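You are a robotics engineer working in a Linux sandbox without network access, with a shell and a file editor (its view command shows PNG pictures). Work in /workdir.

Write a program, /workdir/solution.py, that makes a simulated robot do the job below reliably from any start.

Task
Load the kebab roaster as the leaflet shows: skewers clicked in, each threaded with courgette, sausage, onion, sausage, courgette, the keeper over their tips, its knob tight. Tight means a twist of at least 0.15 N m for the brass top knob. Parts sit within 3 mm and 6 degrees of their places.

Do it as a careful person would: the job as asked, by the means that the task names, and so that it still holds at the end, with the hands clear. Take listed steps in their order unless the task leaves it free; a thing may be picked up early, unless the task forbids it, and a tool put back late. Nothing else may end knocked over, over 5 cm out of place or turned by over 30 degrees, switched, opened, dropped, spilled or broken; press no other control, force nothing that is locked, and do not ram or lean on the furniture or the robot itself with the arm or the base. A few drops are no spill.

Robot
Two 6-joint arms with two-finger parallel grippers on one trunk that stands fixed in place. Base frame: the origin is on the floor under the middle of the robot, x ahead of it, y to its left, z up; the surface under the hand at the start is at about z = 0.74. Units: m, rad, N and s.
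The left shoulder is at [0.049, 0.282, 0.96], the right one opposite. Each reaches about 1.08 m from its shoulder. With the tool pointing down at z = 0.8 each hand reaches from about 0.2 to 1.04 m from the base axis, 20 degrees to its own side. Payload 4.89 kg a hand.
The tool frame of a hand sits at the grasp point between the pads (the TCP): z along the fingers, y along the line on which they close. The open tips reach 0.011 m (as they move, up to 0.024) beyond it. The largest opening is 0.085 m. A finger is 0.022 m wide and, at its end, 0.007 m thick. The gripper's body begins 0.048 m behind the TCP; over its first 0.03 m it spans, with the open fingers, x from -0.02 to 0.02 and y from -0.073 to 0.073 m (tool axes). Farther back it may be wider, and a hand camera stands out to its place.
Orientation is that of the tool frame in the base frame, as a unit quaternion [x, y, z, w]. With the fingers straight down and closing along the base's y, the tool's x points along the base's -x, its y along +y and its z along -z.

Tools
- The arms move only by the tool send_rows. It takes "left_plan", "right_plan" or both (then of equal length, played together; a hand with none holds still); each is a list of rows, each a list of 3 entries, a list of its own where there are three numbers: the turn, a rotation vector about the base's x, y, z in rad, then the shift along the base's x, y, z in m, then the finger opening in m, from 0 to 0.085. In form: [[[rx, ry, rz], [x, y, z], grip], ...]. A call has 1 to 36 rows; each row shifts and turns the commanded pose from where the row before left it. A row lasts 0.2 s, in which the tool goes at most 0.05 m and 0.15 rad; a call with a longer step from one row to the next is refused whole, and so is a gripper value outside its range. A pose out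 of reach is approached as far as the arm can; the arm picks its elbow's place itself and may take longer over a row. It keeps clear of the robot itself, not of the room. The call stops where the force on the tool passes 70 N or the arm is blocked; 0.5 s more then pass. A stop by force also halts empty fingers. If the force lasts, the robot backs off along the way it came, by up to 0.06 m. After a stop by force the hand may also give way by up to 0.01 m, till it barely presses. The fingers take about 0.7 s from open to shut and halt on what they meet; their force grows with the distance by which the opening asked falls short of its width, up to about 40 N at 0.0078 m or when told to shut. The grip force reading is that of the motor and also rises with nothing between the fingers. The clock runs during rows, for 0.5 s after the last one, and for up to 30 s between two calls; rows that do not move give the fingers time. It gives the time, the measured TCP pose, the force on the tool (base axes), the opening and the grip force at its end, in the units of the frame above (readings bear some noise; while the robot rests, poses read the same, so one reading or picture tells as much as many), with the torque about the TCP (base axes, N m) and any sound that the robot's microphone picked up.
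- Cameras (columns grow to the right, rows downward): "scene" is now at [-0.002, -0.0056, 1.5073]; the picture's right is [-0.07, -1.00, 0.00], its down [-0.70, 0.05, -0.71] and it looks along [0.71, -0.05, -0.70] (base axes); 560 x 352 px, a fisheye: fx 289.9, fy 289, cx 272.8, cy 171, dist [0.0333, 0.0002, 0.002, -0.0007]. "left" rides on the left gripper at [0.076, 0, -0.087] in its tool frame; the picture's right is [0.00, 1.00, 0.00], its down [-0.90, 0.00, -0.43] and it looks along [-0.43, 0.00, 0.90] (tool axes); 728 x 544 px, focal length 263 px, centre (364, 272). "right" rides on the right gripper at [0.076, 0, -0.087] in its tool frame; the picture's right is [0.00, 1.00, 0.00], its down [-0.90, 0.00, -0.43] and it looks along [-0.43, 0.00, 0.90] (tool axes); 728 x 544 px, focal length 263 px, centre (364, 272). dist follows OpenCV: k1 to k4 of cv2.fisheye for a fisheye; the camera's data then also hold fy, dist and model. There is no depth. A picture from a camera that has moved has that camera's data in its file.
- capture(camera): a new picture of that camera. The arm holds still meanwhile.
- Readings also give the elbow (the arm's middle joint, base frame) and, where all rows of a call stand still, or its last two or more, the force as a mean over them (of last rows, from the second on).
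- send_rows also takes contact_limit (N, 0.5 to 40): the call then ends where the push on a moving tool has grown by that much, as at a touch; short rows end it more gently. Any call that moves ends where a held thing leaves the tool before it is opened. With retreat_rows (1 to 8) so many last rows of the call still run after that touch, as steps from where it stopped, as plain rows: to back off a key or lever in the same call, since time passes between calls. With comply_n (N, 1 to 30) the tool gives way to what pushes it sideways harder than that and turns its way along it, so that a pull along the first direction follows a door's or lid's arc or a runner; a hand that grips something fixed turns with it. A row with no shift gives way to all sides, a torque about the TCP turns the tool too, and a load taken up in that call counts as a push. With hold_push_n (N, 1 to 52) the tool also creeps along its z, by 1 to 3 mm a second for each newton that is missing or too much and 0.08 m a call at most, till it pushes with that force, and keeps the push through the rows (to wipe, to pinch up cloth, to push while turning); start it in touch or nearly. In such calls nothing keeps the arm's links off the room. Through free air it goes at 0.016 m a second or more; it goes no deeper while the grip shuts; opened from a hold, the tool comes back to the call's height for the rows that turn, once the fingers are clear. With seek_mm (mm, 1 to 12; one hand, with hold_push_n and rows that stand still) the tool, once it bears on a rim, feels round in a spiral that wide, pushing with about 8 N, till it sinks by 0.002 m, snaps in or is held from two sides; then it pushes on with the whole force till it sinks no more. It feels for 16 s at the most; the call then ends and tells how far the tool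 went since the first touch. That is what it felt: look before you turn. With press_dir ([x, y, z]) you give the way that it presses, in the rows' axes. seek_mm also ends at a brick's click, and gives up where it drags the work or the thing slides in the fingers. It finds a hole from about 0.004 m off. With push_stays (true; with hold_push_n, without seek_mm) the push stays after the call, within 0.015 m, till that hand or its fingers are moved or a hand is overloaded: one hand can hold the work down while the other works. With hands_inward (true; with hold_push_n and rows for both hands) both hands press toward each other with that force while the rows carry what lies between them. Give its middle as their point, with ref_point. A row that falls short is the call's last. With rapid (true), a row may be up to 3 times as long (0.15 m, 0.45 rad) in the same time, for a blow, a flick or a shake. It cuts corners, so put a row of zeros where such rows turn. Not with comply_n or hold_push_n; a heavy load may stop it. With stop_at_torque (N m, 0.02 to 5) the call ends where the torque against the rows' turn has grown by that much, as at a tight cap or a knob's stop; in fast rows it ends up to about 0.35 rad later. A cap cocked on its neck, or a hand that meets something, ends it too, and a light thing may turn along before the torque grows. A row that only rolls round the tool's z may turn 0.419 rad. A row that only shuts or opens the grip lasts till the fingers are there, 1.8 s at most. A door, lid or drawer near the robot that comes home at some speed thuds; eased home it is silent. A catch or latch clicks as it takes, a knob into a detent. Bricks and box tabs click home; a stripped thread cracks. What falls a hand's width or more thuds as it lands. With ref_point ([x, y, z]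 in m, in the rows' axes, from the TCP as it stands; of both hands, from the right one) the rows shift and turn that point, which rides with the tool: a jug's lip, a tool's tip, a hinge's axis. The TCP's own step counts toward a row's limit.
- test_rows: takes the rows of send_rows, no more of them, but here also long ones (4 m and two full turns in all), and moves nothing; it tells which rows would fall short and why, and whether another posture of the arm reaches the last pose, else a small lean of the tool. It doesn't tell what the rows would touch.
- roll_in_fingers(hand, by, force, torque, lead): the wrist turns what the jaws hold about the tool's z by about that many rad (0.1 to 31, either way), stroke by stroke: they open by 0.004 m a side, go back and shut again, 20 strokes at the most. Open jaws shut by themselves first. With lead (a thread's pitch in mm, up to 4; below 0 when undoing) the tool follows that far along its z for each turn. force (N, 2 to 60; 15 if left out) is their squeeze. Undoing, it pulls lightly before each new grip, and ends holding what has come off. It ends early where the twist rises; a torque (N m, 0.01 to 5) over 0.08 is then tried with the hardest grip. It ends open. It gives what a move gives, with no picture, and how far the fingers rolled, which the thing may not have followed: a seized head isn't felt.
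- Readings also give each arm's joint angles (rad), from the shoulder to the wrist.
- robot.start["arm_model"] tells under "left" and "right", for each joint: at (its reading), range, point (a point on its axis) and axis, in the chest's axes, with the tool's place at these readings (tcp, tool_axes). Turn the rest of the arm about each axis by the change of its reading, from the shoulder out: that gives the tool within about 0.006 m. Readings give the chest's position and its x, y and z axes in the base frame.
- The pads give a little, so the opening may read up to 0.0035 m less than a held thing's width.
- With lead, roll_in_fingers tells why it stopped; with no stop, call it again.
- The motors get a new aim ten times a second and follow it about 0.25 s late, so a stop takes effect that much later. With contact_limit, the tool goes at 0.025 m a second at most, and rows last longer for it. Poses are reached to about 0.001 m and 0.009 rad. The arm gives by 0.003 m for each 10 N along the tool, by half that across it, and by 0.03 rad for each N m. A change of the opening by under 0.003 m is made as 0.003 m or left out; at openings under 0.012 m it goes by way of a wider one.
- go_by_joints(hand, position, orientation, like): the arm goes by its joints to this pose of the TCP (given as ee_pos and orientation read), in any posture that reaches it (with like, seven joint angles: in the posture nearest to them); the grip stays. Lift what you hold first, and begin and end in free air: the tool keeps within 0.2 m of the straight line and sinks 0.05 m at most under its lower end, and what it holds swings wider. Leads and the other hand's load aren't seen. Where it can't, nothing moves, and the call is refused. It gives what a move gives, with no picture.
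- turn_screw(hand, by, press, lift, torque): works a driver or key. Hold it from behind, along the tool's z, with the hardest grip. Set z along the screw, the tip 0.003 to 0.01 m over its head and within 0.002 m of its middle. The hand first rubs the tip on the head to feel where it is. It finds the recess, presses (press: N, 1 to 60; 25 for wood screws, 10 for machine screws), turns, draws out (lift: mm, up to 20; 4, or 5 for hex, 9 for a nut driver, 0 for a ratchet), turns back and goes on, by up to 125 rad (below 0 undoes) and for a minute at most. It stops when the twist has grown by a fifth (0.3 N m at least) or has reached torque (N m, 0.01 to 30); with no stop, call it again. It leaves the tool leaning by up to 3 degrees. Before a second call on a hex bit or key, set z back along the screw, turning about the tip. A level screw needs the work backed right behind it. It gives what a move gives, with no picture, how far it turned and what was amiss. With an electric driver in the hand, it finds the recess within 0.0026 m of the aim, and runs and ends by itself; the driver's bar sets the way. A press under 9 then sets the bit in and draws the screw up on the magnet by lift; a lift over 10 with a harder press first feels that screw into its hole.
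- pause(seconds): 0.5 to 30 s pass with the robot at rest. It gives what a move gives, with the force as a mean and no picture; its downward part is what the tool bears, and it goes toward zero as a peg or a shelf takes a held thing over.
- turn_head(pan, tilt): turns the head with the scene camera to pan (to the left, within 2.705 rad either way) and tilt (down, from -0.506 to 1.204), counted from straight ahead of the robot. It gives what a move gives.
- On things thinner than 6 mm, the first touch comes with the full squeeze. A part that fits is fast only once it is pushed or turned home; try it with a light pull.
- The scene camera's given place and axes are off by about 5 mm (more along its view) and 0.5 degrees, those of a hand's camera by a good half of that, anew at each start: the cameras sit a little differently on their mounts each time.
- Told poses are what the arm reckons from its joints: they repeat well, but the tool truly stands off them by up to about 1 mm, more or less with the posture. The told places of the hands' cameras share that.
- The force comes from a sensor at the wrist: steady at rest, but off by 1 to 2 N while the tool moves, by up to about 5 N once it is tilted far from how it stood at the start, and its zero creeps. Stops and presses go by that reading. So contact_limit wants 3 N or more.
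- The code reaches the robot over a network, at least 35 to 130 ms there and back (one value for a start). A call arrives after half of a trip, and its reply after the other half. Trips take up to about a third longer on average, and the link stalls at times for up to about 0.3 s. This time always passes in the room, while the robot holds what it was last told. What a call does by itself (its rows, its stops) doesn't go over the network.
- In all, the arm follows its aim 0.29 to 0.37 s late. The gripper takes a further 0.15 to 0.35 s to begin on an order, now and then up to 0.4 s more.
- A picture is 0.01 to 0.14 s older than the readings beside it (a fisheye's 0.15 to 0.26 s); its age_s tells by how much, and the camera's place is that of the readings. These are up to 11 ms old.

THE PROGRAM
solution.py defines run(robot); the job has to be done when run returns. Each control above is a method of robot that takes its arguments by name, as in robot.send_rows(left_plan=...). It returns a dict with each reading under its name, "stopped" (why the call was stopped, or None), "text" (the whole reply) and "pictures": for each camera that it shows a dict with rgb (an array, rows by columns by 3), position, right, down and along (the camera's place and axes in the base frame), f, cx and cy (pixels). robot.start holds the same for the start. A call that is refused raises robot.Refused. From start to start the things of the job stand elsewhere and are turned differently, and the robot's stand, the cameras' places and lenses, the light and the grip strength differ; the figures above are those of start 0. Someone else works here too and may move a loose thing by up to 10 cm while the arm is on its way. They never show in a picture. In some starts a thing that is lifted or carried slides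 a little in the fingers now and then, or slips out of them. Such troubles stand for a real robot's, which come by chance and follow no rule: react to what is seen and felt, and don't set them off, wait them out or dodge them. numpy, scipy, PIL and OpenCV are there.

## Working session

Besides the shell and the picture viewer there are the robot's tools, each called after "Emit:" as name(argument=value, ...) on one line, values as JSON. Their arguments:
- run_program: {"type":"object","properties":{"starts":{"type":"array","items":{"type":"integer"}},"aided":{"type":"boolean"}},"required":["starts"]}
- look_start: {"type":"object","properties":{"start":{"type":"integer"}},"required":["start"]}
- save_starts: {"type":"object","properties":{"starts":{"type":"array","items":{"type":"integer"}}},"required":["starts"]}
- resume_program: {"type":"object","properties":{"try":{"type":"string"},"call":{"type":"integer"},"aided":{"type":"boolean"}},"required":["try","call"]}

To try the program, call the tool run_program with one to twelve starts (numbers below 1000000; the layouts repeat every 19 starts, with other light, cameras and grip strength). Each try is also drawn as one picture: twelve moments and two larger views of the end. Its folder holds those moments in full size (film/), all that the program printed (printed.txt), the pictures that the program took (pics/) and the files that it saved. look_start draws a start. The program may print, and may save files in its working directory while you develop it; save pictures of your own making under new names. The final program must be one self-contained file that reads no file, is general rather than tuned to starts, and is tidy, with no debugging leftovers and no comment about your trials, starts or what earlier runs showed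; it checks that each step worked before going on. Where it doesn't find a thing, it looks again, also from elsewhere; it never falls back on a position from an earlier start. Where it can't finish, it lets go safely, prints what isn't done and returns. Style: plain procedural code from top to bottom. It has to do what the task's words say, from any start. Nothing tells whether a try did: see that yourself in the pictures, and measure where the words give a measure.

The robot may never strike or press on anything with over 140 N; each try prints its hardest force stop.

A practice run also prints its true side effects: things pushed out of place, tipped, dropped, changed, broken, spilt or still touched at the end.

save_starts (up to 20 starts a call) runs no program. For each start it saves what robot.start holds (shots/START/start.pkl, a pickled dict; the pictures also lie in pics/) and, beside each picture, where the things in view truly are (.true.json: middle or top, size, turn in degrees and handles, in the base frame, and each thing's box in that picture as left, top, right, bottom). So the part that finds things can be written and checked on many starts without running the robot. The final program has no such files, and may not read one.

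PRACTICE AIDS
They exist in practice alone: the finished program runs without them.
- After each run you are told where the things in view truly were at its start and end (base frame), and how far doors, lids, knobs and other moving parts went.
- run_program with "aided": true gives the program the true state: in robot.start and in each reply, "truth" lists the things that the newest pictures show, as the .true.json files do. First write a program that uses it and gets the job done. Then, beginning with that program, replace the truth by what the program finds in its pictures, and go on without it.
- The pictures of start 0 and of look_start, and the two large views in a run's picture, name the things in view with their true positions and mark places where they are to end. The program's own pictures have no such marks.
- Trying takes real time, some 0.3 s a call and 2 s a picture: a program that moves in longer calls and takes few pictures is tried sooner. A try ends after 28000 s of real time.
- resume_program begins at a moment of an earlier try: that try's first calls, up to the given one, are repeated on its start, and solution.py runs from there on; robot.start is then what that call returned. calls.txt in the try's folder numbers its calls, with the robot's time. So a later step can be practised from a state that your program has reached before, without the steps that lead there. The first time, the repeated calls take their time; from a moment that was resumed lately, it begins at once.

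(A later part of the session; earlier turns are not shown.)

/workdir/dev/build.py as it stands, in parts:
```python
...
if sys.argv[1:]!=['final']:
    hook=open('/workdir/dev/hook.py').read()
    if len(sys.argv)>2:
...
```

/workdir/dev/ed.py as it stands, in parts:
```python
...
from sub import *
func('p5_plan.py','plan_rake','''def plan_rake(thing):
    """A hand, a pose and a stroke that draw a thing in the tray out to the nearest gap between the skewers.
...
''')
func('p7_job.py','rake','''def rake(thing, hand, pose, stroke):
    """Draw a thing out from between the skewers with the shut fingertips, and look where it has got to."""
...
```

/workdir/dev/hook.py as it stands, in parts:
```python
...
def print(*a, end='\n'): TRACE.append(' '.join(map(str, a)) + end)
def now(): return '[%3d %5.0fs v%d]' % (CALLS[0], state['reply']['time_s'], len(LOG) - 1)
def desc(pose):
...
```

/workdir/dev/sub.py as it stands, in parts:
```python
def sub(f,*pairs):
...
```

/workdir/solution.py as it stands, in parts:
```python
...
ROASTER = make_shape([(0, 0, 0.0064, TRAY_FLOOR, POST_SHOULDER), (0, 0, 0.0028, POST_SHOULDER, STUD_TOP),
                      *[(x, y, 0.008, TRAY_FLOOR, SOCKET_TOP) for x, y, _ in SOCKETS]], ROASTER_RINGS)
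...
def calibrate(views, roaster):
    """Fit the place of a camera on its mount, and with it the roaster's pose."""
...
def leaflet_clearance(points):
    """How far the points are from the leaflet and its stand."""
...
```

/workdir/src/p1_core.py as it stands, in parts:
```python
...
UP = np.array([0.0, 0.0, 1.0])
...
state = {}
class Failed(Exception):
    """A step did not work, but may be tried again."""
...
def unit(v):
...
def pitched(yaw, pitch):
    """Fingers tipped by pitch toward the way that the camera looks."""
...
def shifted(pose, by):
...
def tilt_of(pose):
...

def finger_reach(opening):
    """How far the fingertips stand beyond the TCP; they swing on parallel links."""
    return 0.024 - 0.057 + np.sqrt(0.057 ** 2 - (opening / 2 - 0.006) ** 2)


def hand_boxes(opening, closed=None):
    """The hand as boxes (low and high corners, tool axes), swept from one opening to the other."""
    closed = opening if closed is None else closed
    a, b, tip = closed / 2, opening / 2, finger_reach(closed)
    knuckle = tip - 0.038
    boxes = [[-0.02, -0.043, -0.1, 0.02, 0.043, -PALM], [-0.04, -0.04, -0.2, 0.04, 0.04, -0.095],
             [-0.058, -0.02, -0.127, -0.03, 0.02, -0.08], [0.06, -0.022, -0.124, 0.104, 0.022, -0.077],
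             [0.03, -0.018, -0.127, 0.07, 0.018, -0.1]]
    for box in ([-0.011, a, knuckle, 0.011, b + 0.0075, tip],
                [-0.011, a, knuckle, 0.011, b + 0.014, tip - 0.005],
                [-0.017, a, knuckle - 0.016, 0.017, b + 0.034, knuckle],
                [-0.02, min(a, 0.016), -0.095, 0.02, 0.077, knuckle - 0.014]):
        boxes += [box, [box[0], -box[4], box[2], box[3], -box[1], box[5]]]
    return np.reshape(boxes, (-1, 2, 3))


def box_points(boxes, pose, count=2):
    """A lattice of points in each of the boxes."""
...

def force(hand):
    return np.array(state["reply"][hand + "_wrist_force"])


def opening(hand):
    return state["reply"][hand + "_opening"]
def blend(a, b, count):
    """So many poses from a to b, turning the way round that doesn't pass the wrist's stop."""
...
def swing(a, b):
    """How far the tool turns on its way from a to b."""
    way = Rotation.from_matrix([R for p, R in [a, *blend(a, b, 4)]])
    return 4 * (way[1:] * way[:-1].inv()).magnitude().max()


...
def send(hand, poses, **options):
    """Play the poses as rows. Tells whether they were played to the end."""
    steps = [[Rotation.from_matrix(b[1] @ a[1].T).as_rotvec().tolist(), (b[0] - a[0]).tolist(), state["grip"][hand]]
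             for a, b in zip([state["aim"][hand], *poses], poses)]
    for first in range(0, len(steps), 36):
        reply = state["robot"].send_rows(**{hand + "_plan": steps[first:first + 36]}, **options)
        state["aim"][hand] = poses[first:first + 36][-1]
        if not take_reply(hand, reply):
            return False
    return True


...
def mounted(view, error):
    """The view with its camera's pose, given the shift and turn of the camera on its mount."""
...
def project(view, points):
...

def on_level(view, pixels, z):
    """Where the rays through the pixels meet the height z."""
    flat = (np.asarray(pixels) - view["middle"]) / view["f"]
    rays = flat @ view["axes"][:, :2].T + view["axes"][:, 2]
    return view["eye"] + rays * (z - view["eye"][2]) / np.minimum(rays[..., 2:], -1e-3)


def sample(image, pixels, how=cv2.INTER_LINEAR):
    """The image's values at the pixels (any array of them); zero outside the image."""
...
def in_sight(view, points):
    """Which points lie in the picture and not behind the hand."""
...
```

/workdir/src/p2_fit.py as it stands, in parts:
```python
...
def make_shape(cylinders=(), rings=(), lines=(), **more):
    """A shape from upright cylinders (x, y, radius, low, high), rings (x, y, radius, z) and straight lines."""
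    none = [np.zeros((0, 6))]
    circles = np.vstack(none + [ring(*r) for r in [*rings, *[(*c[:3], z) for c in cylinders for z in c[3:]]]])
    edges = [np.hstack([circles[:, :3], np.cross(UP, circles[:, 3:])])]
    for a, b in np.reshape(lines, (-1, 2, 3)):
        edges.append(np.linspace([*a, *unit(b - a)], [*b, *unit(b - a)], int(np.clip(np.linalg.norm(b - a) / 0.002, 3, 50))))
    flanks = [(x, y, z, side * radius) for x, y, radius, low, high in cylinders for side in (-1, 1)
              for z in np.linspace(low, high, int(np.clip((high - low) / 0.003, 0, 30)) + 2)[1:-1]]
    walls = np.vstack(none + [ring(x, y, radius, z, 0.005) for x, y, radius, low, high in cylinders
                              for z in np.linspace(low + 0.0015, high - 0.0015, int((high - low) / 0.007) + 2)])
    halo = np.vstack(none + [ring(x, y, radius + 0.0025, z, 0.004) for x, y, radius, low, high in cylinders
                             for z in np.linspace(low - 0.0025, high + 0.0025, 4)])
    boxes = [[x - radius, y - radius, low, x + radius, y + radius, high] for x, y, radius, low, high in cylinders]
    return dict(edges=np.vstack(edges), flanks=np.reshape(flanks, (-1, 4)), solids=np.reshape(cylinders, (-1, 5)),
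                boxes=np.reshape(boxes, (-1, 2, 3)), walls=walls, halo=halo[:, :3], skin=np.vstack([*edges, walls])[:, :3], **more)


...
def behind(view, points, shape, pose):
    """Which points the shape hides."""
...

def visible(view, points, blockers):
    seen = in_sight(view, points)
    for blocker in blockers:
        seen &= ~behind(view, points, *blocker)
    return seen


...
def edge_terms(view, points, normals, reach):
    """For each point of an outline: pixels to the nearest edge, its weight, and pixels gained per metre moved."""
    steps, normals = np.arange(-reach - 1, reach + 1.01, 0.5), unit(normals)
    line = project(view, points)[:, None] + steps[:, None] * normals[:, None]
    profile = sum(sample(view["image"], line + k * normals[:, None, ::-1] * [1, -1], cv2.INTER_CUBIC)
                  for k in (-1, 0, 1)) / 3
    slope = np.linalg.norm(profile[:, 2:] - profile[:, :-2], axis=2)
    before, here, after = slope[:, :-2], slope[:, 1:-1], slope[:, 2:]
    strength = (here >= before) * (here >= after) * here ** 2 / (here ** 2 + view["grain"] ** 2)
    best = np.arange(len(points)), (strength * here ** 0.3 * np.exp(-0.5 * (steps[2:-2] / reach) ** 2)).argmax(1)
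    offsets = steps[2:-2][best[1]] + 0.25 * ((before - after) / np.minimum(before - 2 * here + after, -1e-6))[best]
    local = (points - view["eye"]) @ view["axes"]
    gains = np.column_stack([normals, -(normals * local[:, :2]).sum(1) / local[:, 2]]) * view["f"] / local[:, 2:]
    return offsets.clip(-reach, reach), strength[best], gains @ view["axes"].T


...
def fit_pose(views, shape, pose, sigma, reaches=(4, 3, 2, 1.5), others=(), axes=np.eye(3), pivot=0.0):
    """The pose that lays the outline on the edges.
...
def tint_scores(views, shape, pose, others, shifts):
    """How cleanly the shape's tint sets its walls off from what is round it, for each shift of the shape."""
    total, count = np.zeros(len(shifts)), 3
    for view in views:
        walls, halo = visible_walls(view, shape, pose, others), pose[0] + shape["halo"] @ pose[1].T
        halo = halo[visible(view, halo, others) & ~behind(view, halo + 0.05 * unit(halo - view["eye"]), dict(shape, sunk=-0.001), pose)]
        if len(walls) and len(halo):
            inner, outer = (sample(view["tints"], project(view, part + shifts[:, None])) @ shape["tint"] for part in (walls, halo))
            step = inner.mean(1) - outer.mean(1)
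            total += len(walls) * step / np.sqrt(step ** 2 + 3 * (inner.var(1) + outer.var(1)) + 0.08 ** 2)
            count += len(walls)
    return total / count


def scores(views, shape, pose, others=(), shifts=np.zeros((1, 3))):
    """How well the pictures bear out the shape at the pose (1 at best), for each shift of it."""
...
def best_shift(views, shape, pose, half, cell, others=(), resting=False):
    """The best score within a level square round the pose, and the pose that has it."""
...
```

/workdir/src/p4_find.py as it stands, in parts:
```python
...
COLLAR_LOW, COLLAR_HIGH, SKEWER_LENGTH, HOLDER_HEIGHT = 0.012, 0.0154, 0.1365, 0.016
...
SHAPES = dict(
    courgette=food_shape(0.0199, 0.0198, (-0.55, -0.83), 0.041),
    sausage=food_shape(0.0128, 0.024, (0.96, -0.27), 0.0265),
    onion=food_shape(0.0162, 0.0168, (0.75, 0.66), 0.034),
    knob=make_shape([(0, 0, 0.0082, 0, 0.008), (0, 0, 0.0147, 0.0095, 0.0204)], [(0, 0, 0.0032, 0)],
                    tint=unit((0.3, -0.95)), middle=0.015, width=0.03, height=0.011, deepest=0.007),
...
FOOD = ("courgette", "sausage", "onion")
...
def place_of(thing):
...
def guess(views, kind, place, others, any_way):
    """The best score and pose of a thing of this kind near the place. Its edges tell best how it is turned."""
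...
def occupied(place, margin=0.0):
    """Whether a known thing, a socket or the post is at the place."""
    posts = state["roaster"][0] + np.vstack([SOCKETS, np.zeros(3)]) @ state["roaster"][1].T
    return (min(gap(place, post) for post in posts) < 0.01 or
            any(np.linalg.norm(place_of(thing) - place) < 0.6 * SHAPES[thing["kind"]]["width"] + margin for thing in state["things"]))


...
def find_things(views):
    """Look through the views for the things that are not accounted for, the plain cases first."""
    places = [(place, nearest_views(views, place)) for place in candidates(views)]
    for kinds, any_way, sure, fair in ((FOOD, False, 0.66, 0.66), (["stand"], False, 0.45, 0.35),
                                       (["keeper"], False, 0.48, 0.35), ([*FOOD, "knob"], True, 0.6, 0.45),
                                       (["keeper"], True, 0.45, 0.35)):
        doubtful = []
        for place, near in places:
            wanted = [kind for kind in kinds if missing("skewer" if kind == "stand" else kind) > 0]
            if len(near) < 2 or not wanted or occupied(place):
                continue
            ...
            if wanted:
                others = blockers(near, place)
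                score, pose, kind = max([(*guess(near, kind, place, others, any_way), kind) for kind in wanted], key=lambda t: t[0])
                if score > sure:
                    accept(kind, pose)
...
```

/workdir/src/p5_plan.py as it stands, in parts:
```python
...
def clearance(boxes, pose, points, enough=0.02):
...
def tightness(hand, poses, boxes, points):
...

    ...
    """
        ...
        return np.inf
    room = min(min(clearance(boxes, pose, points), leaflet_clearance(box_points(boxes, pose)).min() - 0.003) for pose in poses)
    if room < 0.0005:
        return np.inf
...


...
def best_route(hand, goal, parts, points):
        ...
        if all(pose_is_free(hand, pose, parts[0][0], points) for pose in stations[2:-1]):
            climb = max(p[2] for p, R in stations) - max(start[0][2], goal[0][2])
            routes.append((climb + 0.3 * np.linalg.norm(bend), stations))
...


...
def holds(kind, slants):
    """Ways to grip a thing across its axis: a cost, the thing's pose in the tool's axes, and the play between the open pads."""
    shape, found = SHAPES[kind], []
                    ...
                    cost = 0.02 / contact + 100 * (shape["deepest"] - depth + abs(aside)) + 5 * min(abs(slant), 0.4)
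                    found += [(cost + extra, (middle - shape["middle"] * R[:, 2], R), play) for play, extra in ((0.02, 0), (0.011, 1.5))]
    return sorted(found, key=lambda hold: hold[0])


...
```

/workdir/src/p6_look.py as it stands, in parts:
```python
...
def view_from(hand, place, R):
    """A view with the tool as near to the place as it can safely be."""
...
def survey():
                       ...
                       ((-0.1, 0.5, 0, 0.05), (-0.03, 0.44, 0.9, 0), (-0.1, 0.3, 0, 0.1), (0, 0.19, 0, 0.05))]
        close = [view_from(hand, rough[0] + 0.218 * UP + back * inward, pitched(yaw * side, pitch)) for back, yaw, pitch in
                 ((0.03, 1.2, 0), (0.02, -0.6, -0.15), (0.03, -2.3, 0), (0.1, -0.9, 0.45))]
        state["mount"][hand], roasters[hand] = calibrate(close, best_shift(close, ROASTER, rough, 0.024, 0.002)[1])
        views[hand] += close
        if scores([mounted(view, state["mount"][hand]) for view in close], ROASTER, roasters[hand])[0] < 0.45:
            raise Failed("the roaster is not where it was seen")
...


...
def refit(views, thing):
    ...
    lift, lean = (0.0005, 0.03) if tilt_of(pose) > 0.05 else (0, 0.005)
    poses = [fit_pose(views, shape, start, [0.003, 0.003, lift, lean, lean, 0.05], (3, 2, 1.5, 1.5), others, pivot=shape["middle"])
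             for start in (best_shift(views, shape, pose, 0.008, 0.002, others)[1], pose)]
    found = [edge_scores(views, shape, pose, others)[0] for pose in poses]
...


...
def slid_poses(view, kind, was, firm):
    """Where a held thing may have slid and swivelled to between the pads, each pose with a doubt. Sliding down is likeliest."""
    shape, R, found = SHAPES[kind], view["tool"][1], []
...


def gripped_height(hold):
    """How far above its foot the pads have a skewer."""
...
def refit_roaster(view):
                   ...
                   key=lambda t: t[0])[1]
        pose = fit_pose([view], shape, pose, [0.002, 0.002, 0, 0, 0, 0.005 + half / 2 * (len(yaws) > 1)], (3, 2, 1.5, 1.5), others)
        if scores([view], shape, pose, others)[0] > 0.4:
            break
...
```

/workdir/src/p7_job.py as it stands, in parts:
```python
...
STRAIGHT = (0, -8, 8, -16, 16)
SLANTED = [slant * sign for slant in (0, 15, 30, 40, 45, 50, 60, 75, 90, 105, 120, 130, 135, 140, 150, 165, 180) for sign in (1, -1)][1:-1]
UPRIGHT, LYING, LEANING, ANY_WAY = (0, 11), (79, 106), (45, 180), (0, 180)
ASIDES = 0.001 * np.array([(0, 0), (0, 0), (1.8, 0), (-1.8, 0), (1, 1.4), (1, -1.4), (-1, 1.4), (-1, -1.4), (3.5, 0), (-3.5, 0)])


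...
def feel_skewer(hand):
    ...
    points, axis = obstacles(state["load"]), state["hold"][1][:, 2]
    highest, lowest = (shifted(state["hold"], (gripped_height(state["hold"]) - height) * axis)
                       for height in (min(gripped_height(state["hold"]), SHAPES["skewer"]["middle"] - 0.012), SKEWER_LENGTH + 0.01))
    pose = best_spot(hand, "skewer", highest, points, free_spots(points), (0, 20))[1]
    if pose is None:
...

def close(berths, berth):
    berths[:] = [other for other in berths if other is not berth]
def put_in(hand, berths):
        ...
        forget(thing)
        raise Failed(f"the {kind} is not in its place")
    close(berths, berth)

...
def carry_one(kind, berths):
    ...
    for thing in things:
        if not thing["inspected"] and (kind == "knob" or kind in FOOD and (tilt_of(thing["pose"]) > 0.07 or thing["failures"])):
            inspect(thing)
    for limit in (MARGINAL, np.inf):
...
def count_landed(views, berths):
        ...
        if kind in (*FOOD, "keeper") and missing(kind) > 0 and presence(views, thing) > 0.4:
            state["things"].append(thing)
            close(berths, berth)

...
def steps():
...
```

```bash
cd /workdir && cat dev/sub.py && cp -r src src_033 && python3 - <<'E'
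import sys; sys.path.insert(0,'dev')
from sub import sub
sub('p1_core.py',
('''def force(hand):
    return np.array(state["reply"][hand + "_wrist_force"])


''',''),
('''def on_level(view, pixels, z):
    """Where the rays through the pixels meet the height z."""
    flat = (np.asarray(pixels) - view["middle"]) / view["f"]
    rays = flat @ view["axes"][:, :2].T + view["axes"][:, 2]
    return view["eye"] + rays * (z - view["eye"][2]) / np.minimum(rays[..., 2:], -1e-3)


''',''),
('def finger_reach(opening):','def finger_reach(width):'),
('(opening / 2 - 0.006) ** 2','(width / 2 - 0.006) ** 2'),
('''def hand_boxes(opening, closed=None):
    """The hand as boxes (low and high corners, tool axes), swept from one opening to the other."""
    closed = opening if closed is None else closed
    a, b, tip = closed / 2, opening / 2, finger_reach(closed)''','''def hand_boxes(wide, narrow=None):
    """The hand as boxes (low and high corners, tool axes), swept from the wide opening to the narrow one."""
    narrow = wide if narrow is None else narrow
    a, b, tip = narrow / 2, wide / 2, finger_reach(narrow)'''),
('[R for p, R in [a, *blend(a, b, 4)]]','[R for _, R in [a, *blend(a, b, 4)]]'),
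('''    steps = [[Rotation.from_matrix(b[1] @ a[1].T).as_rotvec().tolist(), (b[0] - a[0]).tolist(), state["grip"][hand]]
             for a, b in zip([state["aim"][hand], *poses], poses)]
    for first in range(0, len(steps), 36):
        reply = state["robot"].send_rows(**{hand + "_plan": steps[first:first + 36]}, **options)''','''    rows = [[Rotation.from_matrix(b[1] @ a[1].T).as_rotvec().tolist(), (b[0] - a[0]).tolist(), state["grip"][hand]]
            for a, b in zip([state["aim"][hand], *poses], poses)]
    for first in range(0, len(rows), 36):
        reply = state["robot"].send_rows(**{hand + "_plan": rows[first:first + 36]}, **options)'''),
)
sub('p2_fit.py',
('''    return dict(edges=np.vstack(edges), flanks=np.reshape(flanks, (-1, 4)), solids=np.reshape(cylinders, (-1, 5)),
                boxes=np.reshape(boxes, (-1, 2, 3)), walls=walls, halo=halo[:, :3], skin=np.vstack([*edges, walls])[:, :3], **more)''',
'''    return dict(edges=np.vstack(edges), flanks=np.reshape(flanks, (-1, 4)), solids=np.reshape(cylinders, (-1, 5)),
                boxes=np.reshape(boxes, (-1, 2, 3)), walls=walls, halo=halo[:, :3],
                skin=np.vstack([*edges, walls])[:, :3], **more)'''),
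('''def visible(view, points, blockers):
    seen = in_sight(view, points)
    for blocker in blockers:
        seen &= ~behind(view, points, *blocker)''','''def visible(view, points, bodies):
    seen = in_sight(view, points)
    for body in bodies:
        seen &= ~behind(view, points, *body)'''),
('''    steps, normals = np.arange(-reach - 1, reach + 1.01, 0.5), unit(normals)
    line = project(view, points)[:, None] + steps[:, None] * normals[:, None]''','''    ticks, normals = np.arange(-reach - 1, reach + 1.01, 0.5), unit(normals)
    line = project(view, points)[:, None] + ticks[:, None] * normals[:, None]'''),
('(steps[2:-2] / reach)','(ticks[2:-2] / reach)'),
('offsets = steps[2:-2][best[1]]','offsets = ticks[2:-2][best[1]]'),
('''        halo = halo[visible(view, halo, others) & ~behind(view, halo + 0.05 * unit(halo - view["eye"]), dict(shape, sunk=-0.001), pose)]
        if len(walls) and len(halo):
            inner, outer = (sample(view["tints"], project(view, part + shifts[:, None])) @ shape["tint"] for part in (walls, halo))
''','''        covering = behind(view, halo + 0.05 * unit(halo - view["eye"]), dict(shape, sunk=-0.001), pose)
        halo = halo[visible(view, halo, others) & ~covering]
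        if len(walls) and len(halo):
            inner, outer = (sample(view["tints"], project(view, part + shifts[:, None])) @ shape["tint"]
                            for part in (walls, halo))
'''),
)
sub('p4_find.py',
('''            any(np.linalg.norm(place_of(thing) - place) < 0.6 * SHAPES[thing["kind"]]["width"] + margin for thing in state["things"]))''',
'''            any(np.linalg.norm(place_of(thing) - place) < 0.6 * SHAPES[thing["kind"]]["width"] + margin
                for thing in state["things"]))'''),
('''                score, pose, kind = max([(*guess(near, kind, place, others, any_way), kind) for kind in wanted], key=lambda t: t[0])
''','''                guesses = [(*guess(near, kind, place, others, any_way), kind) for kind in wanted]
                score, pose, kind = max(guesses, key=lambda t: t[0])
'''),
)
sub('p5_plan.py',
('''    room = min(min(clearance(boxes, pose, points), leaflet_clearance(box_points(boxes, pose)).min() - 0.003) for pose in poses)''',
'''    room = min(min(clearance(boxes, pose, points), leaflet_clearance(box_points(boxes, pose)).min() - 0.003)
               for pose in poses)'''),
('max(p[2] for p, R in stations)','max(p[2] for p, _ in stations)'),
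('"""Ways to grip a thing across its axis: a cost, the thing\'s pose in the tool\'s axes, and the play between the open pads."""','"""Ways to grip a thing across its axis: a cost, its pose in the tool\'s axes, and the play between the open pads."""'),
('''                    found += [(cost + extra, (middle - shape["middle"] * R[:, 2], R), play) for play, extra in ((0.02, 0), (0.011, 1.5))]
''','''                    hold = middle - shape["middle"] * R[:, 2], R
                    found += [(cost, hold, 0.02), (cost + 1.5, hold, 0.011)]
'''),
)
sub('p6_look.py',
('''        close = [view_from(hand, rough[0] + 0.218 * UP + back * inward, pitched(yaw * side, pitch)) for back, yaw, pitch in
                 ((0.03, 1.2, 0), (0.02, -0.6, -0.15), (0.03, -2.3, 0), (0.1, -0.9, 0.45))]
        state["mount"][hand], roasters[hand] = calibrate(close, best_shift(close, ROASTER, rough, 0.024, 0.002)[1])
        views[hand] += close
        if scores([mounted(view, state["mount"][hand]) for view in close], ROASTER, roasters[hand])[0] < 0.45:''',
'''        near = [view_from(hand, rough[0] + 0.218 * UP + back * inward, pitched(yaw * side, pitch)) for back, yaw, pitch in
                ((0.03, 1.2, 0), (0.02, -0.6, -0.15), (0.03, -2.3, 0), (0.1, -0.9, 0.45))]
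        state["mount"][hand], roasters[hand] = calibrate(near, best_shift(near, ROASTER, rough, 0.024, 0.002)[1])
        views[hand] += near
        if scores([mounted(view, state["mount"][hand]) for view in near], ROASTER, roasters[hand])[0] < 0.45:'''),
('''    poses = [fit_pose(views, shape, start, [0.003, 0.003, lift, lean, lean, 0.05], (3, 2, 1.5, 1.5), others, pivot=shape["middle"])
''','''    sigma = [0.003, 0.003, lift, lean, lean, 0.05]
    poses = [fit_pose(views, shape, start, sigma, (3, 2, 1.5, 1.5), others, pivot=shape["middle"])
'''),
('"""Where a held thing may have slid and swivelled to between the pads, each pose with a doubt. Sliding down is likeliest."""','"""Where a held thing may have slid and swivelled to between the pads, each with a doubt. Sliding down is likeliest."""'),
('''        pose = fit_pose([view], shape, pose, [0.002, 0.002, 0, 0, 0, 0.005 + half / 2 * (len(yaws) > 1)], (3, 2, 1.5, 1.5), others)
''','''        twist = 0.005 + half / 2 * (len(yaws) > 1)
        pose = fit_pose([view], shape, pose, [0.002, 0.002, 0, 0, 0, twist], (3, 2, 1.5, 1.5), others)
'''),
)
sub('p7_job.py',
('''SLANTED = [slant * sign for slant in (0, 15, 30, 40, 45, 50, 60, 75, 90, 105, 120, 130, 135, 140, 150, 165, 180) for sign in (1, -1)][1:-1]''',
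'''SLANTED = [0, *[slant * sign for slant in (15, 30, 40, 45, 50, 60, 75, 90, 105, 120, 130, 135, 140, 150, 165)
                for sign in (1, -1)], 180]'''),
('''ASIDES = 0.001 * np.array([(0, 0), (0, 0), (1.8, 0), (-1.8, 0), (1, 1.4), (1, -1.4), (-1, 1.4), (-1, -1.4), (3.5, 0), (-3.5, 0)])''',
'''ASIDES = 0.001 * np.array([(0, 0), (0, 0), (1.8, 0), (-1.8, 0), (1, 1.4), (1, -1.4), (-1, 1.4), (-1, -1.4),
                           (3.5, 0), (-3.5, 0)])'''),
('''    highest, lowest = (shifted(state["hold"], (gripped_height(state["hold"]) - height) * axis)
                       for height in (min(gripped_height(state["hold"]), SHAPES["skewer"]["middle"] - 0.012), SKEWER_LENGTH + 0.01))
''','''    gripped = gripped_height(state["hold"])
    highest, lowest = (shifted(state["hold"], (gripped - height) * axis)
                       for height in (min(gripped, SHAPES["skewer"]["middle"] - 0.012), SKEWER_LENGTH + 0.01))
'''),
('''        if not thing["inspected"] and (kind == "knob" or kind in FOOD and (tilt_of(thing["pose"]) > 0.07 or thing["failures"])):
''','''        in_doubt = kind == "knob" or kind in FOOD and (tilt_of(thing["pose"]) > 0.07 or thing["failures"])
        if in_doubt and not thing["inspected"]:
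'''),
('def close(berths, berth):','def strike_off(berths, berth):'),
('''        raise Failed(f"the {kind} is not in its place")
    close(berths, berth)''','''        raise Failed(f"the {kind} is not in its place")
    strike_off(berths, berth)'''),
('''            state["things"].append(thing)
            close(berths, berth)''','''            state["things"].append(thing)
            strike_off(berths, berth)'''),
)
h=open('dev/hook.py').read()
h=h.replace("def now():","def force(hand): return np.array(state['reply'][hand + '_wrist_force'])\ndef now():",1)
open('dev/hook.py','w').write(h)
E
grep -n "on_level" dev/*.py | head -3; python3 dev/build.py final; awk 'length>125' solution.py; grep -n "close(" solution.py; python3 -c "
import solution as s; print(s.SLANTED, len(s.holds('onion',s.STRAIGHT)))"
```

```text
def sub(f,*pairs):
    f='/workdir/'+('' if '/' in f else 'src/')+f; s=open(f).read()
    for a,b in pairs:
        assert s.count(a)>=1,(f,a); s=s.replace(a,b)
    open(f,'w').write(s)
def func(f,name,new):
    """replace a top-level function"""
    import re
    f='/workdir/'+('' if '/' in f else 'src/')+f; s=open(f).read()
    a=s.index('def %s('%name); m=re.search(r'\n\n\n(?=\S)',s[a:]); b=a+m.start() if m else len(s.rstrip('\n'))
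    open(f,'w').write(s[:a]+new.strip('\n')+s[b:])
1621 lines
[0, 15, -15, 30, -30, 40, -40, 45, -45, 50, -50, 60, -60, 75, -75, 90, -90, 105, -105, 120, -120, 130, -130, 135, -135, 140, -140, 150, -150, 165, -165, 180] 60
```

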